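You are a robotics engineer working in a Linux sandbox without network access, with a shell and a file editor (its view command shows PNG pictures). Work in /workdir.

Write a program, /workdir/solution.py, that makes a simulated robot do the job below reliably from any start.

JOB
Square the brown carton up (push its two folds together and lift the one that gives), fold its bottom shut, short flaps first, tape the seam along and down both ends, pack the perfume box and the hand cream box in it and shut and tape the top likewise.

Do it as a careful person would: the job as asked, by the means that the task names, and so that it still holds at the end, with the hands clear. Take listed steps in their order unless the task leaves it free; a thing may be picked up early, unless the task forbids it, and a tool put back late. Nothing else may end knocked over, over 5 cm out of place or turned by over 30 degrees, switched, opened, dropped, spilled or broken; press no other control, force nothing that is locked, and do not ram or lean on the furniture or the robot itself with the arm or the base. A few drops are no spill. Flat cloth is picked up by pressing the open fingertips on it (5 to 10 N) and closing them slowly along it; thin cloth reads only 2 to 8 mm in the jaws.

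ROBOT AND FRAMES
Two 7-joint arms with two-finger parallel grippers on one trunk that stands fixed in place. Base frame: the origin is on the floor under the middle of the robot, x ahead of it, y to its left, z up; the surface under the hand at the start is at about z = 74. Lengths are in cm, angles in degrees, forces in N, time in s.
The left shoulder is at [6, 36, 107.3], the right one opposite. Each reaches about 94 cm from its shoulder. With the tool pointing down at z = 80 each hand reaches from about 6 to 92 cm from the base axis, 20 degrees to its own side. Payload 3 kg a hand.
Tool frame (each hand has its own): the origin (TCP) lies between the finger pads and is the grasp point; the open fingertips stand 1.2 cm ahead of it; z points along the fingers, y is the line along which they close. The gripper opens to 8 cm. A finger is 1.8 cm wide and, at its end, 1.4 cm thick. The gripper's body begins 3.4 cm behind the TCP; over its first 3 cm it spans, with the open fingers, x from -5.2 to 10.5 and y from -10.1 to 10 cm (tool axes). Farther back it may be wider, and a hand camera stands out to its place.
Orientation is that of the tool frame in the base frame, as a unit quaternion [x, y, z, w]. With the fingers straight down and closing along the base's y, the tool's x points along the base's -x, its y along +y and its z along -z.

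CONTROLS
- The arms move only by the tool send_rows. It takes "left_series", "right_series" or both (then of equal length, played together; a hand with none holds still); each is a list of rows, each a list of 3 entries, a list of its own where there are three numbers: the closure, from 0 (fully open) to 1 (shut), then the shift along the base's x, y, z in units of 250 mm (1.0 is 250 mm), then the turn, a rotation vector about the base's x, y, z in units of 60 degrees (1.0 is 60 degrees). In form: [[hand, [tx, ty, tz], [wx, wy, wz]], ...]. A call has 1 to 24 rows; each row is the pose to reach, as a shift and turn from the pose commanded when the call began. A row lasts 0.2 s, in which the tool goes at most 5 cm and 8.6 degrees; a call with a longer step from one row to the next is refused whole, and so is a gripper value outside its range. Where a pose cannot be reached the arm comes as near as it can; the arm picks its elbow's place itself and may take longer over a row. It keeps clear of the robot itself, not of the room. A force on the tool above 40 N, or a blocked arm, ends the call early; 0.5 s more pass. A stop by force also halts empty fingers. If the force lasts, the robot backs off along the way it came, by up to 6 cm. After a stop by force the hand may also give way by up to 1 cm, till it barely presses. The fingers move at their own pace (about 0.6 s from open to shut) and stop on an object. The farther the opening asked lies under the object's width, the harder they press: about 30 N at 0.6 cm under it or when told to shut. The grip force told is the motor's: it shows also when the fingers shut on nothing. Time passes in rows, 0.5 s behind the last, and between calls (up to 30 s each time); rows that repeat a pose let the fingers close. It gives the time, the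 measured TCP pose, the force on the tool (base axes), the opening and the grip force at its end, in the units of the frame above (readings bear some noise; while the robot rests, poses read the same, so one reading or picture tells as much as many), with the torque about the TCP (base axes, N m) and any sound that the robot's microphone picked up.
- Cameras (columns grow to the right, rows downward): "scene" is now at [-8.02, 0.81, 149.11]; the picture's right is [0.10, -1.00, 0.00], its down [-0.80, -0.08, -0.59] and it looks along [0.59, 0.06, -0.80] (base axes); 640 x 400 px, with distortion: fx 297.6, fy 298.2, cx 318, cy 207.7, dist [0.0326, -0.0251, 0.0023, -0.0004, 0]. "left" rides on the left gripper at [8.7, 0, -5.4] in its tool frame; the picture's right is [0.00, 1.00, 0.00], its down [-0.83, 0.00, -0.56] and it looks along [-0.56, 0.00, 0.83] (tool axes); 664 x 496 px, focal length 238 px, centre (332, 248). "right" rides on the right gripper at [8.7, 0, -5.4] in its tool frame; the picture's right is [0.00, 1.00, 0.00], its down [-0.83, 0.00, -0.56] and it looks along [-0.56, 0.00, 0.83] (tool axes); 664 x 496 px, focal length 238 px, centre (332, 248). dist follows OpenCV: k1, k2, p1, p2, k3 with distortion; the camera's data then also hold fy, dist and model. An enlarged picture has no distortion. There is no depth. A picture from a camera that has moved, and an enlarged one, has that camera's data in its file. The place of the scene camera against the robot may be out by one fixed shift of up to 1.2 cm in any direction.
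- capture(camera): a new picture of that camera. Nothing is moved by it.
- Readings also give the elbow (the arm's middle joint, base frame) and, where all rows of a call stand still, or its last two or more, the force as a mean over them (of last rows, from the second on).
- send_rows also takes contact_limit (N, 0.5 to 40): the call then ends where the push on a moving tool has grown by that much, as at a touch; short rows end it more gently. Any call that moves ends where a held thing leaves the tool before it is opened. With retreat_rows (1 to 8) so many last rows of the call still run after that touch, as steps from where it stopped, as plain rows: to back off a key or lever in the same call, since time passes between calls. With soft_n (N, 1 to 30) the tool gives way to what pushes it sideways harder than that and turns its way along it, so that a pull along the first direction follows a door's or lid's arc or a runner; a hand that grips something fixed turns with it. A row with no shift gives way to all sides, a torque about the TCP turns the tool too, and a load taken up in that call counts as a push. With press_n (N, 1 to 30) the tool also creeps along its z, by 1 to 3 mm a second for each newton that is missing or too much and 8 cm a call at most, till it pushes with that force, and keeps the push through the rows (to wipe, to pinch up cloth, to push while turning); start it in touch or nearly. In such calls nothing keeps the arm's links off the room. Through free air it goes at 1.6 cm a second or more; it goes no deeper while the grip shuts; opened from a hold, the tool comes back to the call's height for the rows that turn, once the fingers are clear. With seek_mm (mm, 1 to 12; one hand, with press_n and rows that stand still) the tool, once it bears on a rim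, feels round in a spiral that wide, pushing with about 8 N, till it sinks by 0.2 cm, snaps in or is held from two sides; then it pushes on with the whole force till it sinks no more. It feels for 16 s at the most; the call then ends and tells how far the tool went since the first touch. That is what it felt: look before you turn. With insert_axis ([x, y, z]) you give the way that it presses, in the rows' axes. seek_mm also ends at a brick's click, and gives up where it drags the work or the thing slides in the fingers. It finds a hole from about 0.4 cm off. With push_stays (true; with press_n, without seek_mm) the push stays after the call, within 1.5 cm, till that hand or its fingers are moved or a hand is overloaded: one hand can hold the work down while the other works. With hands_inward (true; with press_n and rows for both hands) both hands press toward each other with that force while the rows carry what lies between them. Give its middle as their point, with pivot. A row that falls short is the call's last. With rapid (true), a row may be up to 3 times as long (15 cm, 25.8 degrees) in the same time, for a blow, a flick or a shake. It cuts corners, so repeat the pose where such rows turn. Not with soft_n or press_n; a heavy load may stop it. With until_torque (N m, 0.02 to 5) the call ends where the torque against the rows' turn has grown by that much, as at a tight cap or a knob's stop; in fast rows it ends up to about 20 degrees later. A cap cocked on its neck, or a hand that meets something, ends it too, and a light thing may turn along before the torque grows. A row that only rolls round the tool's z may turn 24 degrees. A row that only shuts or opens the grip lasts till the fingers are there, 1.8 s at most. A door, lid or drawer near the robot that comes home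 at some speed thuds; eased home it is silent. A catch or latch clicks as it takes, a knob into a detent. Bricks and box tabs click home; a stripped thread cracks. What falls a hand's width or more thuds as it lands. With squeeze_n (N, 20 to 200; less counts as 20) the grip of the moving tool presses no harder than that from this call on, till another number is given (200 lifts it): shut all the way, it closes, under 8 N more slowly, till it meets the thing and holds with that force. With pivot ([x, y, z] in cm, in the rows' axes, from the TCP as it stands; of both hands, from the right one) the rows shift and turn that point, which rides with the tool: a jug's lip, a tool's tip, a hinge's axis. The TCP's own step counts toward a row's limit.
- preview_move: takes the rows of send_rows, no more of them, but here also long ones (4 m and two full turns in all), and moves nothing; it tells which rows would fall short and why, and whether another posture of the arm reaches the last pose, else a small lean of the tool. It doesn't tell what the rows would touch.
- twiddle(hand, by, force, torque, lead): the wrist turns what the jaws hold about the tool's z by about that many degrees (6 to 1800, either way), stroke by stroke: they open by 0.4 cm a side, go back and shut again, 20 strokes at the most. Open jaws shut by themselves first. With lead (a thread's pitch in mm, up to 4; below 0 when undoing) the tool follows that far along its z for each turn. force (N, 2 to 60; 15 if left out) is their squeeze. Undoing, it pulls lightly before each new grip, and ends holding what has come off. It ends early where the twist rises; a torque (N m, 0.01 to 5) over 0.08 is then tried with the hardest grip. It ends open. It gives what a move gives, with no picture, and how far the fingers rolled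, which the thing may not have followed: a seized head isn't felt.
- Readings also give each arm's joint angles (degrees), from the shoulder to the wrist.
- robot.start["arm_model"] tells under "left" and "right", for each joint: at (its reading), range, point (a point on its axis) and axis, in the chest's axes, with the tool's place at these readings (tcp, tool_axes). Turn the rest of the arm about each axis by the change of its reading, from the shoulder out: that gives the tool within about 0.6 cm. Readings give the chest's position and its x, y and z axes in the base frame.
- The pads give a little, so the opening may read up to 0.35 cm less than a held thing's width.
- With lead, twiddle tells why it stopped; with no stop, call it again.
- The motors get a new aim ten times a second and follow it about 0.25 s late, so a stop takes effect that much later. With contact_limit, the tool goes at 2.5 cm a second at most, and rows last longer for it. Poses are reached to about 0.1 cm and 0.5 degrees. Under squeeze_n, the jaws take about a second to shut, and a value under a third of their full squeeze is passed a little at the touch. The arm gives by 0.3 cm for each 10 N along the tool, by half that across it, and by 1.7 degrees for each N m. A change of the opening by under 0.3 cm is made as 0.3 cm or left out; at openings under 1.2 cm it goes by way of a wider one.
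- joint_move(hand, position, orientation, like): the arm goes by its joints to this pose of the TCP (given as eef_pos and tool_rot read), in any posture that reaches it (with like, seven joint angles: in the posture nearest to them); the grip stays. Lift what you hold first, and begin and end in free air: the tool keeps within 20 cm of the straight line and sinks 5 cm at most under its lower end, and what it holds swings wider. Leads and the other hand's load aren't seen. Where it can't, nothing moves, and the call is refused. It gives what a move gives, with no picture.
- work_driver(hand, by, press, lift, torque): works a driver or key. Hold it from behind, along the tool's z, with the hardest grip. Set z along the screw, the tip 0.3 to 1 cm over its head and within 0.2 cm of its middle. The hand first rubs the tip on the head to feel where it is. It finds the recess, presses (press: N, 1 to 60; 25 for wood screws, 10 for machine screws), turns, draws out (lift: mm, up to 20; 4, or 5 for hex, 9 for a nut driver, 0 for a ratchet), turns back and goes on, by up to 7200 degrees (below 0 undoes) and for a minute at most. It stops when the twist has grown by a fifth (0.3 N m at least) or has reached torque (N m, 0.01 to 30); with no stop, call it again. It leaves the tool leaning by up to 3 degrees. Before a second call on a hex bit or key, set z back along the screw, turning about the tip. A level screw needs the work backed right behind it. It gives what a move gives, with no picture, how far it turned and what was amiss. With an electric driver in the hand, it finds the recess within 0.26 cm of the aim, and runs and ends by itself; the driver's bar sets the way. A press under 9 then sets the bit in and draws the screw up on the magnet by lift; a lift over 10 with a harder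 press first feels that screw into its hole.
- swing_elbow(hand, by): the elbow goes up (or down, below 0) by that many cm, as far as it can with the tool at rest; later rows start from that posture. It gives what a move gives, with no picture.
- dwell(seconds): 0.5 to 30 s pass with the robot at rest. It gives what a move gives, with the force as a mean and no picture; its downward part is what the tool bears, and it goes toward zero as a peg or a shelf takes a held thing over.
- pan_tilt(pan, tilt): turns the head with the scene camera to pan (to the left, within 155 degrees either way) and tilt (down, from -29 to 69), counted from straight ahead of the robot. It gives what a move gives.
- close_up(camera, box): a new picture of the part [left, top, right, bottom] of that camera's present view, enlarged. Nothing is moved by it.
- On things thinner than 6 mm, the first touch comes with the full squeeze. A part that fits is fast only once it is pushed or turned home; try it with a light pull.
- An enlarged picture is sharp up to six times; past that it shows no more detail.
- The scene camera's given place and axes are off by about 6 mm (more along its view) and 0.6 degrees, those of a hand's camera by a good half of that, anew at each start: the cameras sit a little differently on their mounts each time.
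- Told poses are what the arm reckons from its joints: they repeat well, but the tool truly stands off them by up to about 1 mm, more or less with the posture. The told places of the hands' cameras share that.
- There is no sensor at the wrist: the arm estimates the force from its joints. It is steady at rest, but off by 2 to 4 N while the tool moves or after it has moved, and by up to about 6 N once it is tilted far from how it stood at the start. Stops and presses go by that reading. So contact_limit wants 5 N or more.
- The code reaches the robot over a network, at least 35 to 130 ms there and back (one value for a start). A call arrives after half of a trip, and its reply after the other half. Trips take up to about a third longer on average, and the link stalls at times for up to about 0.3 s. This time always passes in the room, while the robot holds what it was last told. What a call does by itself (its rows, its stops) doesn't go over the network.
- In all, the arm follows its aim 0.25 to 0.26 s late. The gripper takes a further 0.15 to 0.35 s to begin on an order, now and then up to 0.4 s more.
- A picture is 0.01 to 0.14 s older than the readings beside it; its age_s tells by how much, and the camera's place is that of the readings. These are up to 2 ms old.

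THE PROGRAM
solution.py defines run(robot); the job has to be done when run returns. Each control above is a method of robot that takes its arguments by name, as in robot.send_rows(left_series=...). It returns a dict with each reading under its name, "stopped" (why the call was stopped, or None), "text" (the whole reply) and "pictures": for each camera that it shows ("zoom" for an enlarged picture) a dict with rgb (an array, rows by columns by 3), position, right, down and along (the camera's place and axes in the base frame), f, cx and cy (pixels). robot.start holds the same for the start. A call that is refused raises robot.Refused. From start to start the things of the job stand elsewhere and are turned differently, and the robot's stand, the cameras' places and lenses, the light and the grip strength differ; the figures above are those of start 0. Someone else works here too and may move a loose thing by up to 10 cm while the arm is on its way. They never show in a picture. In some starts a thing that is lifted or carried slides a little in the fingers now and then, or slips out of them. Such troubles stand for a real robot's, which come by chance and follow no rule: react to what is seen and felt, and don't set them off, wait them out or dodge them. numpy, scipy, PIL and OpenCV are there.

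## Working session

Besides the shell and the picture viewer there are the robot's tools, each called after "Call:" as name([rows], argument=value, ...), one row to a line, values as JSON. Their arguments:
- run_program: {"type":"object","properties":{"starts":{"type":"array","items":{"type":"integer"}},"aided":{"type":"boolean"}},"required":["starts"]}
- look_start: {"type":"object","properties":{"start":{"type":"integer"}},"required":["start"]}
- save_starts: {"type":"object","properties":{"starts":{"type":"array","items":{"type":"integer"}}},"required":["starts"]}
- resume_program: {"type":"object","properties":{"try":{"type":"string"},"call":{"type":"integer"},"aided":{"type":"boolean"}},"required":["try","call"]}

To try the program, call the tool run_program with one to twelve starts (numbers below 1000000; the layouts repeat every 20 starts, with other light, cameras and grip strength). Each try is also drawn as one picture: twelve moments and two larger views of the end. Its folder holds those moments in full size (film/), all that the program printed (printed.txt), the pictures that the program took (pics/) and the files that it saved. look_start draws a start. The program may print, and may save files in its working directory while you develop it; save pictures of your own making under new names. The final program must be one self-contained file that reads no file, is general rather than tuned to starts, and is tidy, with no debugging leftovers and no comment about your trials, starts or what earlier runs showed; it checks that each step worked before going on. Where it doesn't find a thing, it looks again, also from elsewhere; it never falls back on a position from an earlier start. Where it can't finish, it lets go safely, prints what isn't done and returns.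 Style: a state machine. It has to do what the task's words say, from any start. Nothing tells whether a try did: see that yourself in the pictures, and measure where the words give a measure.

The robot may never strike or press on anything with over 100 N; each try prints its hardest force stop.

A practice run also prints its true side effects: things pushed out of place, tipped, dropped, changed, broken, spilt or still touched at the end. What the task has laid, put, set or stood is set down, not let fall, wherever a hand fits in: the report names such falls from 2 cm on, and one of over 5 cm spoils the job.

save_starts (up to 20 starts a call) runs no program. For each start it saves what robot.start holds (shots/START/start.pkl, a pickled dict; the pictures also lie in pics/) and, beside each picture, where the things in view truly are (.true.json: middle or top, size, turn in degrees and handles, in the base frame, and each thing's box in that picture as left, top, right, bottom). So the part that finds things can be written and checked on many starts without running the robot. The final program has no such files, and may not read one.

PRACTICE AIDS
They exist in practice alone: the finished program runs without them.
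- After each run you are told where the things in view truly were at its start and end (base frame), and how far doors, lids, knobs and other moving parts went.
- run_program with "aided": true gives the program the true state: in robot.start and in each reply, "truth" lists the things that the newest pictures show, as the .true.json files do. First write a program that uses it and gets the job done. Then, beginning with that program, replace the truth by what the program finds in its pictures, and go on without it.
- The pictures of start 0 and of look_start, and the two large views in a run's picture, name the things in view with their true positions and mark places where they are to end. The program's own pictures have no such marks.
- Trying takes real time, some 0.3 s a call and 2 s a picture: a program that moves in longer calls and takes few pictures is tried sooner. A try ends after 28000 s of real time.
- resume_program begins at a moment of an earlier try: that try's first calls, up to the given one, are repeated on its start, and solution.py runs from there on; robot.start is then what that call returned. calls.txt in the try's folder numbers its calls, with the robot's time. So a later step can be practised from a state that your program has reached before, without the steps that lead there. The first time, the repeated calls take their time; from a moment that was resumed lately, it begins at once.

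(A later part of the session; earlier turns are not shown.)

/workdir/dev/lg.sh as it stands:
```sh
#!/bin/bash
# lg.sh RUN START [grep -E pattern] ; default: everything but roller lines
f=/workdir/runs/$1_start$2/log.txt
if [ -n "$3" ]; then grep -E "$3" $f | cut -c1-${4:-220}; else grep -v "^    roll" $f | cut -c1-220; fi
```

```bash
cd /workdir; bash dev/lg.sh 065 6 | tail -14; bash dev/lg.sh 065 1 | sed -n '22,200p' | grep -v "inspect elbows" | cut -c1-150; bash dev/lg.sh 065 1 "roll" | head -22 | cut -c9-90
```

```text
   #77 send_rows [] stopped in row 18 (right hand): the held thing left the tool; the commanded pose is now the measured one
   TROUBLE l [42.0 26.0 110.1] e[0.0 0.0 0.0] F[-2.3 0.1 -0.4] w7.99 g0 J[3,-33,11,146,7,67,10] | r [47.4 -52.6 96.7] e[0.0 0.0 0.0] F[-0.2 2.1 -0.3] w0.00 g16 J[-22,39,-16,94,34,129,15]
time: 170.6
left_eef_pos: [42.02, 25.99, 110.06]
left_tool_rot: [0.001, 1.0, 0.0, 0.001]
left_wrist_force: [-2.3, 0.1, -0.4]
left_ft_torque: [0.09, -0.4, -0.09]
left_grip_width: 7.99
left_gripper_force: 0.0
left_joint angles: [2.8, -33.1, 11.3, 145.7, 6.6, 66.9, 9.6]
left_elbow: [-4.5, 34.9, 138.2]
right_eef_pos: [47.38, -52.65, 96.71]
right_tool_rot: [0.373, 0.655, 0.33, -0.569]
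right_wrist_force
    carton ('bottom up', 92, 0) [59.4 -14.9 256.6] planned [59.2 -15.0 256.8] err(al -0.18 ac -0.21 yaw -0.0) Kw=90 lbf=94 lw=90 rbf=94 rw=90 (0.3s)
STATE #60 t=129 check_short_flaps elbows 35 -36
    short_flap_angles [94.0 93.0] (0.0s)
STATE #60 t=129 fold_long_flaps elbows 0 0
    carton ('bottom up', 92, 50) [56.4 -15.6 197.2] planned [59.2 -15.0 198.2] err(al 0.34 ac -0.29 yaw -3.7) Kbf=50 Kw=88 fbf=50 lbf=94 rbf=94 rw=92 
STATE #71 t=157 take_gun elbows 40 -36
    gun 1 [72.7 -50.0 -13.5]  (1.7s)
    from_hands gun [72.5 -50.1 -12.5] guess [72.7 -50.0 -13.5] err(al 0.48 ac -0.30 yaw 0.5) (0.1s)
STATE #77 t=171 tape elbows 35 -51
    touch True right z 110.66 w2.20 (0.0s)
   #102 send_rows ['heard: snap'] None
STATE #105 t=248 return_gun elbows 35 -39
    touch True right z 76.89 w2.20 (0.0s)
    from_hands gun [72.7 -50.5 -12.8] guess [72.5 -50.1 -12.5] err(al 0.30 ac -0.42 yaw 0.2) (0.1s)
    carton ('bottom up', 92, 90) [55.8 -15.2 197.2] planned [56.4 -15.6 198.2] err(al 0.11 ac -0.29 yaw -3.3) Kbf=90 Kw=89 fbf=90 lbf=94 rbf=94 rw=91 
STATE #115 t=267 check_tape elbows 35 -38
    share 1.00 (0.0s)
    share 1.00 (0.0s)
    share 1.00 (0.0s)
STATE #120 t=280 turn_onto_end elbows 35 -35
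    carton ('on end', 0, 0) [58.1 -14.9 180.8] planned [59.2 -15.0 183.0] err(al 1.27 ac -0.24 yaw -2.2) Kbf=90 Kw=89 rw=91 (0.2s)
STATE #130 t=303 turn_onto_bottom elbows 35 -40
    carton ('upright', 0, 0) [58.9 -14.6 194.8] planned [59.2 -15.0 195.0] err(al 0.32 ac -0.42 yaw 0.8) Kw=89 lw=91 (0.2s)
STATE #140 t=326 open_top elbows 35 -37
    carton ('upright', 0, -50) [59.5 -13.9 245.0] planned [59.2 -15.0 245.0]  Ktf=-49 ftf=-49 lbf=92 lw=91 (0.3s)
STATE #152 t=357 pack elbows 35 -35
    box [77.7 18.3 36.2] err(al 0.54 ac 0.60 yaw 0.2) (0.2s)
    from_hands perfume box [77.8 17.5 36.8] guess [77.7 18.3 36.2] err(al 0.16 ac -0.13 yaw 0.8) (0.1s)
    touch True left z 77.36 w5.02 (0.0s)
    from_hands perfume box [59.1 -13.9 -24.5] guess [59.5 -13.9 -25.0] err(al -0.32 ac -0.12 yaw 0.5) (0.1s)
    carton ('upright', 0, -50) [59.5 -13.9 244.8] planned [59.5 -13.9 245.0]  Ktf=-49 ftf=-49 lbf=92 lw=91 (0.1s)
STATE #170 t=392 pack elbows 35 -35
    box [70.0 27.8 41.2] err(al 0.53 ac 0.76 yaw 0.2) (0.2s)
    from_hands hand cream box [70.2 26.8 42.2] guess [70.0 27.8 41.2] err(al -0.04 ac -0.16 yaw 1.2) (0.1s)
    touch True left z 80.85 w4.07 (0.0s)
    from_hands hand cream box [59.4 -14.1 -26.0] guess [59.5 -13.9 -25.0] err(al -0.17 ac -0.15 yaw -1.0) (0.1s)
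    carton ('upright', 0, -50) [59.5 -13.9 244.8] planned [59.5 -13.9 245.0]  Ktf=-49 ftf=-49 lbf=92 lw=91 (0.1s)
STATE #188 t=429 fold_short_flaps elbows 35 -35
    carton ('upright', 92, -50) [59.6 -13.9 244.8] planned [59.5 -13.9 245.0]  Ktf=-49 ftf=-49 lbf=91 ltf=93 lw=91 (0.2s)
STATE #197 t=456 check_short_flaps elbows 35 -36
    short_flap_angles [94.0 94.0] (0.0s)
STATE #197 t=456 fold_long_flaps elbows 0 0
    carton ('upright', 92, 50) [58.4 -15.2 198.2] planned [59.2 -15.0 198.2] err(al 0.29 ac -0.31 yaw 0.5) Ktf=49 Kw=89 ftf=49 ltf=93 lw=91 (0.4s)
STATE #208 t=484 take_gun elbows 43 -36
    gun 1 [73.2 -50.5 -13.8]  (1.6s)
    from_hands gun [73.0 -50.5 -13.0] guess [73.2 -50.5 -13.8] err(al 0.57 ac -0.40 yaw 0.0) (0.1s)
STATE #214 t=498 tape elbows 35 -51
    touch True right z 103.23 w2.20 (0.0s)
   #240 send_rows ['heard: rip, rip, snap, rip'] None
   #243 send_rows ['heard: snap'] None
STATE #246 t=578 return_gun elbows 35 -42
    touch True right z 76.93 w2.20 (0.0s)
    from_hands gun [73.1 -50.9 -13.2] guess [73.0 -50.5 -13.0] err(al 0.20 ac -0.46 yaw -0.2) (0.1s)
    carton ('upright', 92, 90) [58.3 -15.1 197.7] planned [58.4 -15.2 198.2] err(al 0.48 ac -0.44 yaw 0.2) Ktf=90 Kw=89 ftf=90 ltf=93 lw=91 (0.3s)
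STATE #256 t=597 check_tape elbows 35 -39
    share 1.00 (0.0s)
    share 1.00 (0.0s)
    share 1.00 (0.0s)
STATE #261 t=611 report elbows 35 -35
 [-14.1 -6.5 108.0] lag -0.01 dz 0.00 F[-0.4 -0.3 -0.7] w2.20 g36 slide 0.00 0 (0.
 [-10.3 -6.5 108.0] lag -1.15 dz 0.22 F[11.9 4.3 0.3] w2.43 g37 slide 0.00 0 (0.0s
 [-9.0 -1.8 108.0] lag -1.04 dz 0.09 F[7.1 3.6 -1.6] w2.43 g37 slide 0.00 1 (0.0s)
 [-10.1 2.8 98.0] lag -0.05 dz 0.00 F[1.3 0.9 -2.0] w2.20 g37 slide 0.00 0 (0.0s)
 [-5.0 1.1 98.0] lag 0.05 dz 0.13 F[0.8 0.5 5.9] w2.20 g37 slide -0.15 2 (0.0s)
 [9.0 0.9 130.0] lag -0.04 dz 0.06 F[0.0 -0.7 0.5] w2.20 g37 slide -0.15 1 (0.0s)
 [14.1 -1.7 158.0] lag 0.13 dz -0.15 F[1.1 0.8 -2.7] w2.20 g37 slide -0.15 0 (0.0s
 [13.1 -1.7 158.0] lag 0.12 dz -0.06 F[2.0 -1.0 -2.1] w2.20 g37 slide -0.15 0 (0.0
 [12.8 -1.7 158.0] lag 0.31 dz -0.08 F[-2.5 -3.1 -1.0] w2.20 g37 slide -0.15 1 (0.
 [12.6 -1.7 158.0] lag 0.53 dz -0.10 F[-6.6 -4.3 1.0] w2.20 g37 slide -0.15 0 (0.0
 [12.2 -5.5 158.0] lag 0.71 dz -0.07 F[-7.7 -4.4 1.4] w2.20 g37 slide -0.15 1 (0.0
 [11.9 -5.5 146.0] lag 0.83 dz -0.07 F[-7.6 -1.5 1.0] w2.20 g37 slide -0.15 0 (0.0
 [11.7 -5.5 139.0] lag 0.84 dz -0.07 F[-6.9 -2.7 -1.4] w2.24 g37 slide -0.15 0 (0.
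 [11.7 -5.5 134.0] lag 0.89 dz -0.13 F[-6.4 -1.9 -0.3] w2.24 g37 slide -0.15 0 (0.
 [16.6 -5.5 125.0] lag 0.20 dz -0.11 F[-0.3 0.3 -2.6] w2.24 g37 slide -0.15 0 (0.0
 [-14.1 -6.5 108.0] lag 0.04 dz 0.01 F[1.5 0.7 -2.4] w2.20 g37 slide 0.00 0 (0.0s)
 [-10.3 -6.5 108.0] lag -1.14 dz 0.20 F[12.4 3.4 -1.8] w2.47 g37 slide 0.00 0 (0.0
 [-9.0 -1.8 108.0] lag -1.08 dz 0.07 F[9.2 2.0 -2.7] w2.47 g37 slide 0.00 1 (0.0s)
 [-10.1 2.8 98.0] lag 0.06 dz -0.02 F[1.6 -0.8 -3.2] w2.20 g36 slide 0.00 1 (0.0s)
 [-5.0 1.1 98.0] lag -0.17 dz 0.12 F[0.9 -1.3 4.4] w2.20 g37 slide -0.22 2 (0.0s)
 [9.0 0.9 130.0] lag -0.22 dz 0.05 F[3.0 0.8 2.3] w2.20 g37 slide -0.22 0 (0.0s)
 [14.1 -1.7 158.0] lag 0.10 dz -0.08 F[3.0 -0.6 -0.7] w2.20 g37 slide -0.22 0 (0.0
```

```bash
cd /workdir; ls; ls dev dev/src; wc -l dev/src/*; cat dev/build.sh; cat dev/lg.sh; cat dev/ed.py
```

```text
__pycache__
dev
pics
runs
shots
solution.py
start0
dev:
a.png
b.png
build.sh
build_truth.sh
coll.py
data.py
ed.py
exp.sh
exp2.sh
kin.py
last.sh
layouts.py
lg.sh
lib0.py
m0.png
m1.png
mont.py
rect.py
src
src_aided
steps.py
survey.py
t1.py
t2.py
t3.py
t4.py
tape_lab.py
tapekin.py
tapekin2.py
tapekin3.py
tp.sh
v.py

dev/src:
10_base.py
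20_vision.py
30_poses.py
35_eyes.py
38_roller.py
40_job.py
dev_tail.py
truth_eyes.py
  268 dev/src/10_base.py
  226 dev/src/20_vision.py
  240 dev/src/30_poses.py
  148 dev/src/35_eyes.py
   79 dev/src/38_roller.py
  433 dev/src/40_job.py
   78 dev/src/dev_tail.py
   65 dev/src/truth_eyes.py
 1537 total
# build.sh [final | EXTRA_FILE]
cd /workdir/dev/src; F="10_base.py 20_vision.py 30_poses.py 35_eyes.py 38_roller.py 40_job.py"
if [ "$1" = final ]; then cat $F > /workdir/solution.py; else cat $F dev_tail.py $1 > /workdir/solution.py; fi; python3 -m py_compile /workdir/solution.py
#!/bin/bash
# lg.sh RUN START [grep -E pattern] ; default: everything but roller lines
f=/workdir/runs/$1_start$2/log.txt
if [ -n "$3" ]; then grep -E "$3" $f | cut -c1-${4:-220}; else grep -v "^    roll" $f | cut -c1-220; fi
B,V,P,E,R,J,T=['/workdir/dev/src/%s.py'%n for n in ('10_base','20_vision','30_poses','35_eyes','38_roller','40_job','dev_tail')]
def sub(f,a,b,n=1):
    s=open(f).read(); assert a in s,(f,a); open(f,'w').write(s.replace(a,b,n))
def between(f,a,b,new):
    s=open(f).read(); i=s.index(a); j=s.index(b,i); open(f,'w').write(s[:i]+new+s[j:])
```

```bash
cd /workdir; cat dev/src/10_base.py
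```

```text
"""Erect the brown carton, tape its bottom, pack two boxes and tape its top.

Lengths are in cm and angles in degrees, all in the base frame. The job runs as a
state machine (class Job); every state looks at its result before the next begins.
"""
import itertools
import math
from collections import Counter, namedtuple

import cv2
import numpy as np
from scipy.spatial.transform import Rotation
from scipy.stats import theilslopes

X, Y, Z = np.eye(3)
HANDS = ('left', 'right')
SIDE = {'left': -1, 'right': 1}
SHOULDER = {'left': np.array([6.0, 36.0, 107.3]), 'right': np.array([6.0, -36.0, 107.3])}
TABLE = 74.0

# The carton. Its creases lie on the inner faces of the card.
LENGTH, WIDTH, CARD, FLAP = 22.0, 15.0, 0.36, 7.55
LONG_WALL, SHORT_WALL = 9.6, 8.8
HALF_LENGTH, HALF_WIDTH = LENGTH / 2 + CARD, WIDTH / 2 + CARD
OPEN_END = LONG_WALL / 2 + FLAP     # from the middle of the walls to the flaps' free edges
SHUT_END = LONG_WALL / 2 + 0.2      # ... and to the outside of shut flaps
FLAT_HALF = (LENGTH + WIDTH) / 2
MIDDLE_HEIGHT = {'bottom up': OPEN_END, 'upright': SHUT_END}

# How the carton stands, and how far the short and the long flaps of its upper end lean inward.
# While it is flat or lying, short is the angle of its short walls.
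Stage = namedtuple('Stage', 'stance short long')
FLAT = Stage('flat', 2, 0)
FOLDED, CREASED, SPREAD = 92, 50, -50

# The goods, in the order in which they are stacked, and the tray under them.
GOODS = {'perfume box': (11.5, 5.0, 3.8), 'hand cream box': (12.5, 4.2, 3.4)}
TRAY_SIZE, TRAY_FLOOR = (27.0, 17.0, 1.2), TABLE + 0.5

# The tape gun in its own frame: x toward the nose, z along the roll's axle.
GUN_ROLL, GUN_ROLL_RADIUS = np.array([3.6, 0.8, 0.0]), 5.45
GUN_ROLLER, GUN_ROLLER_RADIUS = np.array([14.15, -5.05, 0.0]), 1.2
GUN_GRIP = np.array([-3.8, -1.6, 0.0])
GUN_HANDLE, GUN_HANDLE_X = 2.25, (-15.3, -2.5)
GUN_HEIGHT = 5.8

TIP, PAD = 1.1, 0.85                # the fingertip's edges lie at tool z = TIP, x = +-PAD


class Trouble(Exception):
    """A step did not go as planned."""


# ---------------------------------------------------------------- geometry

def heading(yaw):
    return np.array([math.cos(math.radians(yaw)), math.sin(math.radians(yaw)), 0.0])


def yaw_of(vector):
    return math.degrees(math.atan2(vector[1], vector[0]))


def wrap(angle, period=360.0):
    return (angle + period / 2) % period - period / 2


def turn(axis, angle):
    return Rotation.from_rotvec(np.asarray(axis) * math.radians(angle)).as_matrix()


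def rotation_vector(R):
    return np.degrees(Rotation.from_matrix(R).as_rotvec())


def tool(camera_yaw, lean_yaw=0.0, lean=0.0):
    """The tool pointing down, its camera toward one yaw and its top leaning toward another."""
    x = heading(camera_yaw)
    return turn(heading(lean_yaw + 90), lean) @ np.column_stack([x, np.cross(x, Z), -Z])


class Pose(namedtuple('Pose', 'p R')):
    def by(self, shift):
        return Pose(self.p + shift, self.R)

    def up(self, height):
        return self.by(Z * height)

    def at_height(self, z):
        return self.up(z - self.p[2])


class Spot(namedtuple('Spot', 'x y yaw')):
    """A place and a direction on the table."""

    @property
    def along(self):
        return heading(self.yaw)

    @property
    def across(self):
        return heading(self.yaw + 90)

    def at(self, along=0.0, across=0.0, z=TABLE):
        return np.array([self.x, self.y, z]) + self.along * along + self.across * across

    def moved(self, along=0.0, across=0.0, yaw=0.0):
        return Spot(*self.at(along, across)[:2], self.yaw + yaw)

    def toward(self, other, share):
        return Spot(*(np.array(self) + (np.array(other) - np.array(self)) * share))

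    def facing(self, yaw, period=180.0):
        """The same thing, described by its direction nearest to this yaw."""
        return Spot(self.x, self.y, yaw + wrap(self.yaw - yaw, period))

    def distance(self, other):
        return math.hypot(self.x - other.x, self.y - other.y)

    def near(self, other, distance, angle):
        return self.distance(other) <= distance and abs(wrap(self.yaw - other.yaw)) <= angle


# ---------------------------------------------------------------- arms

def in_reach(hand, pose):
    """Whether the wrist stays within the length of the arm from the shoulder."""
    arm = pose.p - 20.7 * pose.R[:, 2] - SHOULDER[hand]
    along = arm @ pose.R[:, 2]
    return math.hypot(along, math.sqrt(arm @ arm - along ** 2) - 8.8) < 70


class Leg:
    """The straight way between two poses; a wide swivel goes the way round that the wrist allows."""

    MIDDLE_YAW = {'left': 110, 'right': 230}

    def __init__(self, hand, start, end):
        first, last = (wrap(yaw_of(pose.R[:, 0]) - self.MIDDLE_YAW[hand]) for pose in (start, end))
        pointing_down = max(start.R[2, 2], end.R[2, 2]) < -0.7
        self.start, self.shift = start, end.p - start.p
        self.swivel = last - first if pointing_down and abs(last - first) > 120 else 0.0
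        self.spin = rotation_vector(turn(Z, -self.swivel) @ end.R @ start.R.T)

    def rows_needed(self, step):
        return max(1, math.ceil(np.linalg.norm(self.shift) / step - 1e-6),
                   math.ceil((abs(self.swivel) + np.linalg.norm(self.spin)) / 8 - 1e-6))

    def pose(self, share):
        return Pose(self.start.p + self.shift * share,
                    turn(Z, self.swivel * share) @ turn(self.spin, share) @ self.start.R)


class Arms:
    """Turns lists of poses into calls of the robot and keeps track of what it was told."""

    PARK = {'left': Pose(np.array([42.0, 26.0, 110.0]), tool(180)),
            'right': Pose(np.array([42.0, -44.0, 110.0]), tool(180))}
    PARK_JOINTS = {'left': [2.6, -33.1, 11.4, 145.7, 6.7, 66.9, 9.6],
                   'right': [-8.3, -33.4, -3.8, 146.5, -2.2, 66.8, -10.5]}
    CLEAR_HEIGHT = 107.0

    def __init__(self, robot):
        self.robot = robot
        self.reply = robot.start
        self.aim = {hand: self.pose(hand) for hand in HANDS}
        self.closure = {hand: min(1.0, max(0.0, 1 - self.opening(hand) / 8)) for hand in HANDS}
        self.sounds = ''

    def pose(self, hand):
        return Pose(np.array(self.reply[hand + '_eef_pos'], float),
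                    Rotation.from_quat(self.reply[hand + '_tool_rot']).as_matrix())

    def opening(self, hand):
        return self.reply[hand + '_grip_width']

    def holds(self, hand):
        return self.closure[hand] == 1 and 1.5 < self.opening(hand) < 6

    def sync(self, *hands):
        for hand in hands or HANDS:
            self.aim[hand] = self.pose(hand)

    def call(self, control, **arguments):
        try:
            self.reply = getattr(self.robot, control)(**arguments)
        except self.robot.Refused as refusal:
            raise Trouble('%s was refused: %s' % (control, refusal))
        self.sounds += ' '.join(line for line in self.reply['text'].split('\n') if 'heard' in line)
        return self.reply['stopped']

    def heard(self, sound):
        """Whether this sound came since the last time of asking."""
        sounds, self.sounds = self.sounds, ''
        return sound in sounds

    def play(self, paths, step=4.5, hold=0, **options):
        """Move the hands together through their lists of poses; True if a touch ended the move."""
        rows = {hand: [self.aim[hand]] for hand in paths}
        for poses in zip(*paths.values()):
            legs = {hand: Leg(hand, rows[hand][-1], pose) for hand, pose in zip(paths, poses)}
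            count = max(leg.rows_needed(step) for leg in legs.values())
            for hand, leg in legs.items():
                rows[hand] += [leg.pose(k / count) for k in range(1, count + 1)]
        rows = {hand: poses[1:] + poses[-1:] * hold for hand, poses in rows.items()}
        for first in range(0, max(map(len, rows.values())), 24):
            if self.send({hand: rows[hand][first:first + 24] for hand in paths}, options):
                return True
        return False

    def send(self, rows, options):
        series = {hand + '_series': [[float(self.closure[hand]), ((p - self.aim[hand].p) / 25).tolist(),
                                      (rotation_vector(R @ self.aim[hand].R.T) / 60).tolist()]
                                     for p, R in poses] for hand, poses in rows.items()}
        stopped = self.call('send_rows', **series, **options)
        for hand in set(HANDS) - set(rows):
            self.sync(hand)
        if stopped:
            self.sync(*rows)
            if 'as much as was asked' in stopped:
                return True
            raise Trouble(stopped)
        for hand, poses in rows.items():
            self.aim[hand], pose = poses[-1], self.pose(hand)
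            if 'press_n' in options:
                self.sync(hand)
            elif (np.linalg.norm(pose.p - poses[-1].p) > 1.6
                  or np.linalg.norm(rotation_vector(pose.R @ poses[-1].R.T)) > 5):
                self.sync(*rows)
                raise Trouble('the %s hand did not reach its pose' % hand)
        return False

    def move(self, hand, poses, brace=False, **options):
        """Move one hand; with brace the other keeps pushing as it does."""
        paths = {hand: poses}
        if brace:
            other = HANDS[hand == 'left']
            paths[other] = [self.aim[other]] * len(poses)
        return self.play(paths, **options)

    def both(self, pose_of, ways, **options):
        """Move both hands through pose_of(hand, *way) for each way."""
        return self.play({hand: [pose_of(hand, *way) for way in ways] for hand in HANDS}, **options)

    def grip(self, hand, closure, **options):
        self.closure[hand] = closure
        self.move(hand, [self.aim[hand]], hold=6, **options)

    def touch(self, hand, direction, reach, step=0.06):
        """Feel slowly along a direction; True if something was met."""
        return self.move(hand, [self.aim[hand].by(direction * reach)], step=step, contact_limit=5)

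    def park(self, *hands):
        """Lift the hands clear and bring the arms to their resting posture, out of the scene's view."""
        hands = hands or HANDS
        paths = {}
        for hand in hands:
            lifted, goal = self.aim[hand].at_height(max(self.aim[hand].p[2], self.CLEAR_HEIGHT)), self.PARK[hand].p
            paths[hand] = [lifted, lifted.by(0.2 * (goal - lifted.p))]
        self.play(paths)
        for hand in hands:
            self.swing(hand, self.PARK[hand], self.PARK_JOINTS[hand])

    def swing(self, hand, pose, joints):
        """Go through free air to a pose, in the posture nearest to these joint angles."""
        self.call('joint_move', hand=hand, position=pose.p.tolist(), like=joints,
                  orientation=Rotation.from_matrix(pose.R).as_quat().tolist())
        self.sync(hand)
```

```bash
cd /workdir; cat dev/src/20_vision.py
```

```text
# ---------------------------------------------------------------- what things look like
# A model is a list of convex solids, each given by points in the frame of the thing's spot.

def block(xs, ys, zs):
    return np.array([[x, y, z] for x in xs for y in ys for z in zs], float)


def flat_model():
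    return [block(np.linspace(-FLAT_HALF, FLAT_HALF, 21), (-OPEN_END, OPEN_END), (0.2, 1.05))]


def tube_model(angle):
    """The carton lying on a long wall, its short walls standing at this angle."""
    wall = block((-HALF_LENGTH, HALF_LENGTH), (-OPEN_END, OPEN_END), [0])
    rise = heading(angle) * (WIDTH + CARD)
    return [np.vstack([wall, wall + [rise[0], 0, rise[1] + CARD]])]


def flap_points(outward, angle, radii, sideways, middle):
    """Points on the outer face of an upper flap; outward is its wall's direction from the middle."""
    half, wall = (HALF_WIDTH, LONG_WALL) if outward % 180 else (HALF_LENGTH, SHORT_WALL)
    points = block([CARD / 2], sideways, radii) @ turn(Y, -angle).T + [half - CARD / 2, 0, middle + wall / 2]
    return points @ turn(Z, outward).T


def carton_model(stance, short, long):
    """The carton with the flaps of its upper end leaning inward by these angles."""
    if stance == 'flat':
        return flat_model()
    if stance == 'lying':
        return tube_model(short)
    if stance == 'on end':
        return [block((-SHUT_END, OPEN_END - 0.2), (-HALF_WIDTH, HALF_WIDTH), (0, 2 * HALF_LENGTH))]
    middle = MIDDLE_HEIGHT[stance]
    solids = [block((-HALF_LENGTH, HALF_LENGTH), (-HALF_WIDTH, HALF_WIDTH), (0, middle + SHORT_WALL / 2 + 0.2))]
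    for outward, angle, half in ((0, short, WIDTH / 2), (180, short, WIDTH / 2),
                                 (90, long, LENGTH / 2), (270, long, LENGTH / 2)):
        solids.append(flap_points(outward, angle, (-0.3, FLAP), (-half, half), middle))
    return solids


def handle_points():
    return block(np.linspace(*GUN_HANDLE_X, 9), GUN_GRIP[1] + np.array([-0.5, 0.5]) * GUN_HANDLE, (-1.15, 1.15))


def gun_model(side=1):
    """The tape gun on the table; side -1 is with its other face up."""
    roll = [GUN_ROLL + heading(a) * GUN_ROLL_RADIUS + Z * z for a in range(0, 360, 15) for z in (-2.4, 2.4)]
    return [np.array(points) * [1, side, 1] + Z * GUN_HEIGHT / 2 for points in (roll, handle_points())]


def box_model(name, floor=TRAY_FLOOR - TABLE):
    length, width, height = GOODS[name]
    return [block(np.linspace(-length / 2, length / 2, 7), (-width / 2, width / 2), (floor, floor + height))]


def placed(model, spot):
    R = turn(Z, spot.yaw)
    return [points @ R.T + spot.at() for points in model]


# Ranges of log(R / G) and log(G / B), counted from those of the bare table.
COLOURS = {'table': [(-0.035, 0.03, -0.1, 0.1)],
           'wood': [(-0.04, 0.07, -0.15, 0.15)],
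           'card': [(0.075, 0.27, -0.12, 0.3)],
           'tape': [(0.15, 0.6, 0.33, 2.0)],
           'handle': [(0.5, 3.0, -0.7, 0.3)],
           'paper': [(-0.2, -0.045, -0.35, -0.03)],
           'perfume box': [(-0.04, 0.45, -1.6, -0.25)],
           'hand cream box': [(-1.0, -0.19, -0.3, 0.05)]}
COLOURS['carton'] = COLOURS['card'] + COLOURS['tape']
COLOURS['gun'] = COLOURS['handle'] + COLOURS['tape']


# ---------------------------------------------------------------- pictures

class View:
    """One picture without distortion, with its camera and its colours."""

    def __init__(self, picture, tint=(0.0, 0.0), shift=0.0):
        self.position = picture['position'] + shift
        self.axes = np.column_stack([picture[axis] for axis in ('right', 'down', 'along')])
        self.focal, self.centre = picture['f'], np.array([picture['cx'], picture['cy']])
        logs = np.log(cv2.GaussianBlur(picture['rgb'].astype(np.float32), (0, 0), 1.2) + 2)
        self.light, self.chroma, self.tint = logs[..., 1], logs[..., :2] - logs[..., 1:], tint

    def mask(self, colour):
        red, yellow = np.moveaxis(self.chroma - self.tint, -1, 0)
        return np.any([(a < red) & (red < b) & (c < yellow) & (yellow < d) for a, b, c, d in COLOURS[colour]], 0)

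    def pixels(self, points):
        """Where the points appear, and which of them lie before the camera."""
        local = (points - self.position) @ self.axes
        return self.centre + self.focal * local[..., :2] / np.maximum(local[..., 2:], 0.5), local[..., 2] > 0.5

    def sample(self, image, points):
        """The image's values at the points; nan where they are out of view."""
        pixels, before = self.pixels(points)
        column, row = np.moveaxis(np.rint(pixels).astype(int), -1, 0)
        seen = before & (column >= 0) & (column < image.shape[1]) & (row >= 0) & (row < image.shape[0])
        values = image[row * seen, column * seen].astype(float)
        values[~seen] = np.nan
        return values

    def share(self, colour, points):
        return np.mean(self.sample(self.mask(colour), points) == 1)

    def silhouette(self, solids):
        canvas = np.zeros(self.light.shape, np.uint8)
        for points in solids:
            pixels, before = self.pixels(points)
            if before.sum() > 2:
                cv2.fillConvexPoly(canvas, cv2.convexHull(np.int32(pixels[before] * 16)), 1, shift=4)
        return canvas


def climb(merit, start, steps, levels):
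    """The values near start with the highest merit, found by steps that halve."""
    best, top = np.array(start, float), merit(start)
    ways = np.array(list(itertools.product((0, 1, -1), repeat=len(steps))))[1:]
    for level in range(levels):
        gained = True
        while gained:
            gained = False
            for move in ways * steps / 2 ** level:
                value = merit(best + move)
                if value > top:
                    best, top, gained = best + move, value, True
    return best


class Match:
    """How well the silhouettes of models cover one colour in some views."""

    def __init__(self, views, colour):
        self.views, self.masks = views, [view.mask(colour) for view in views]
        self.bare = [view.mask('wood') for view in views]
        self.scores = [np.where(mask, 1, np.where(bare, -1, -0.5)).astype(np.float32)
                       for mask, bare in zip(self.masks, self.bare)]

    def merit(self, solids):
        return sum(cv2.sumElems(cv2.copyTo(score, view.silhouette(solids)))[0]
                   for view, score in zip(self.views, self.scores))

    def faults(self, solids):
        """The shares of the silhouettes that lack the colour, that show wood, and of their rims that have it."""
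        counts = np.zeros(5)
        for view, mask, bare in zip(self.views, self.masks, self.bare):
            inside = view.silhouette(solids)
            width = 2 * int(0.04 * math.sqrt(inside.sum())) + 3
            rim = cv2.dilate(inside, np.ones((width, width), np.uint8)) > inside
            counts += [inside.sum(), (inside > mask).sum(), (inside & bare).sum(), rim.sum(), (rim & mask).sum()]
        area, lacking, wood, rim, spilt = counts + 1
        return lacking / area, wood / area, spilt / rim

    def accepts(self, solids):
        lacking, wood, spilt = self.faults(solids)
        return lacking < 0.5 and wood < 0.14 and spilt < 0.4

    def fit(self, model, guesses):
        """The spot near one of the guesses at which the model matches best."""
        def merit(values):
            return self.merit(placed(model, Spot(*values)))
        rough = [climb(merit, guess, (2, 2, 8), 2) for guess in guesses]
        return Spot(*climb(merit, max(rough, key=merit), (1, 1, 4), 5))


# ---------------------------------------------------------------- reading the table

SCENE_BOX = np.array([0, 0, 640, 400])
CELL = 0.5
PLAN = np.stack(np.meshgrid(np.arange(15, 130, CELL), np.arange(-95, 55, CELL), [TABLE], indexing='ij'), -1)[:, :, 0]


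def commonest_tint(view):
    """The colour of the bare table: the commonest one on its plane."""
    chroma = view.sample(view.chroma, PLAN[40:180, 40:-30]).reshape(-1, 2)
    counts, reds, yellows = np.histogram2d(*chroma[~np.isnan(chroma[:, 0])].T, 200, [(-0.4, 0.6), (-0.25, 0.75)])
    red, yellow = np.unravel_index(cv2.GaussianBlur(counts, (0, 0), 3).argmax(), counts.shape)
    return np.array([reds[red:red + 2].mean(), yellows[yellow:yellow + 2].mean()])


def patches(view, colour, height=0.0, within=True, gap=1):
    """The largest connected patches of a colour on the table's plan, across gaps of so many cells."""
    mask = ((view.sample(view.mask(colour), PLAN + Z * height) == 1) & within).astype(np.uint8)
    for operation, size in ((cv2.MORPH_CLOSE, gap), (cv2.MORPH_OPEN, 3)):
        mask = cv2.morphologyEx(mask, operation, np.ones((size, size)))
    _, labels, stats, _ = cv2.connectedComponentsWithStats(mask)
    return [labels == label for label in 1 + np.argsort(-stats[1:, cv2.CC_STAT_AREA])[:3]]


def table_top(view):
    """How far ahead the table top begins, past its dark front face, and the plan's cells that it covers."""
    wood = patches(view, 'wood')
    if not wood:
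        raise Trouble('the table is not in view')
    strip = PLAN[:, np.abs(PLAN[0, :, 1]) < 36]
    covered = (view.sample(view.mask('wood') | view.mask('card'), strip) == 1).mean(1) > 0.6
    first = np.convolve(covered, np.ones(12), 'valid').argmax()
    light = np.median(np.nan_to_num(view.sample(view.light, strip[first:first + 16])), 1)
    edge = strip[first + 1 + np.argmax(light[2:] - light[:-2]), 0, 0]
    hull = cv2.convexHull(cv2.findNonZero(wood[0].astype(np.uint8)))
    return edge, (cv2.fillConvexPoly(np.zeros(PLAN.shape[:2], np.uint8), hull, 1) > 0) & (PLAN[..., 0] > edge - 1)


def leaflet_foot(view, top, edge):
    """The middle of the standing leaflet's front edge, facing away from the robot."""
    found = patches(view, 'paper', within=top & np.all(np.abs(PLAN - [edge + 52, -15, TABLE]) < [15, 38, 1], -1), gap=9)
    if not found:
        return None
    columns = np.flatnonzero(found[0].any(0))
    foot = PLAN[found[0].argmax(0)[columns], columns]
    foot = foot[len(foot) // 4:-len(foot) // 4]
    slope, offset = theilslopes(foot[:, 0], foot[:, 1], method='joint')[:2]
    y = foot[:, 1].mean()
    return Spot(offset + slope * y, y, -math.degrees(math.atan(slope)))


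def slot_contrast(view, flat):
    """How clearly the slots between the flaps show where they lie if the short wall is on the left."""
    lines = np.array([[flat.at(WIDTH - FLAT_HALF + along, across, TABLE + 1.0)
                       for across in np.r_[-11.5:-5.5:0.25, 5.5:11.5:0.25]] for along in np.arange(-1.5, 1.6, 0.1)])
    light = np.nan_to_num(view.sample(view.light, lines)).mean(1)
    return np.median(light) - light.min()
```

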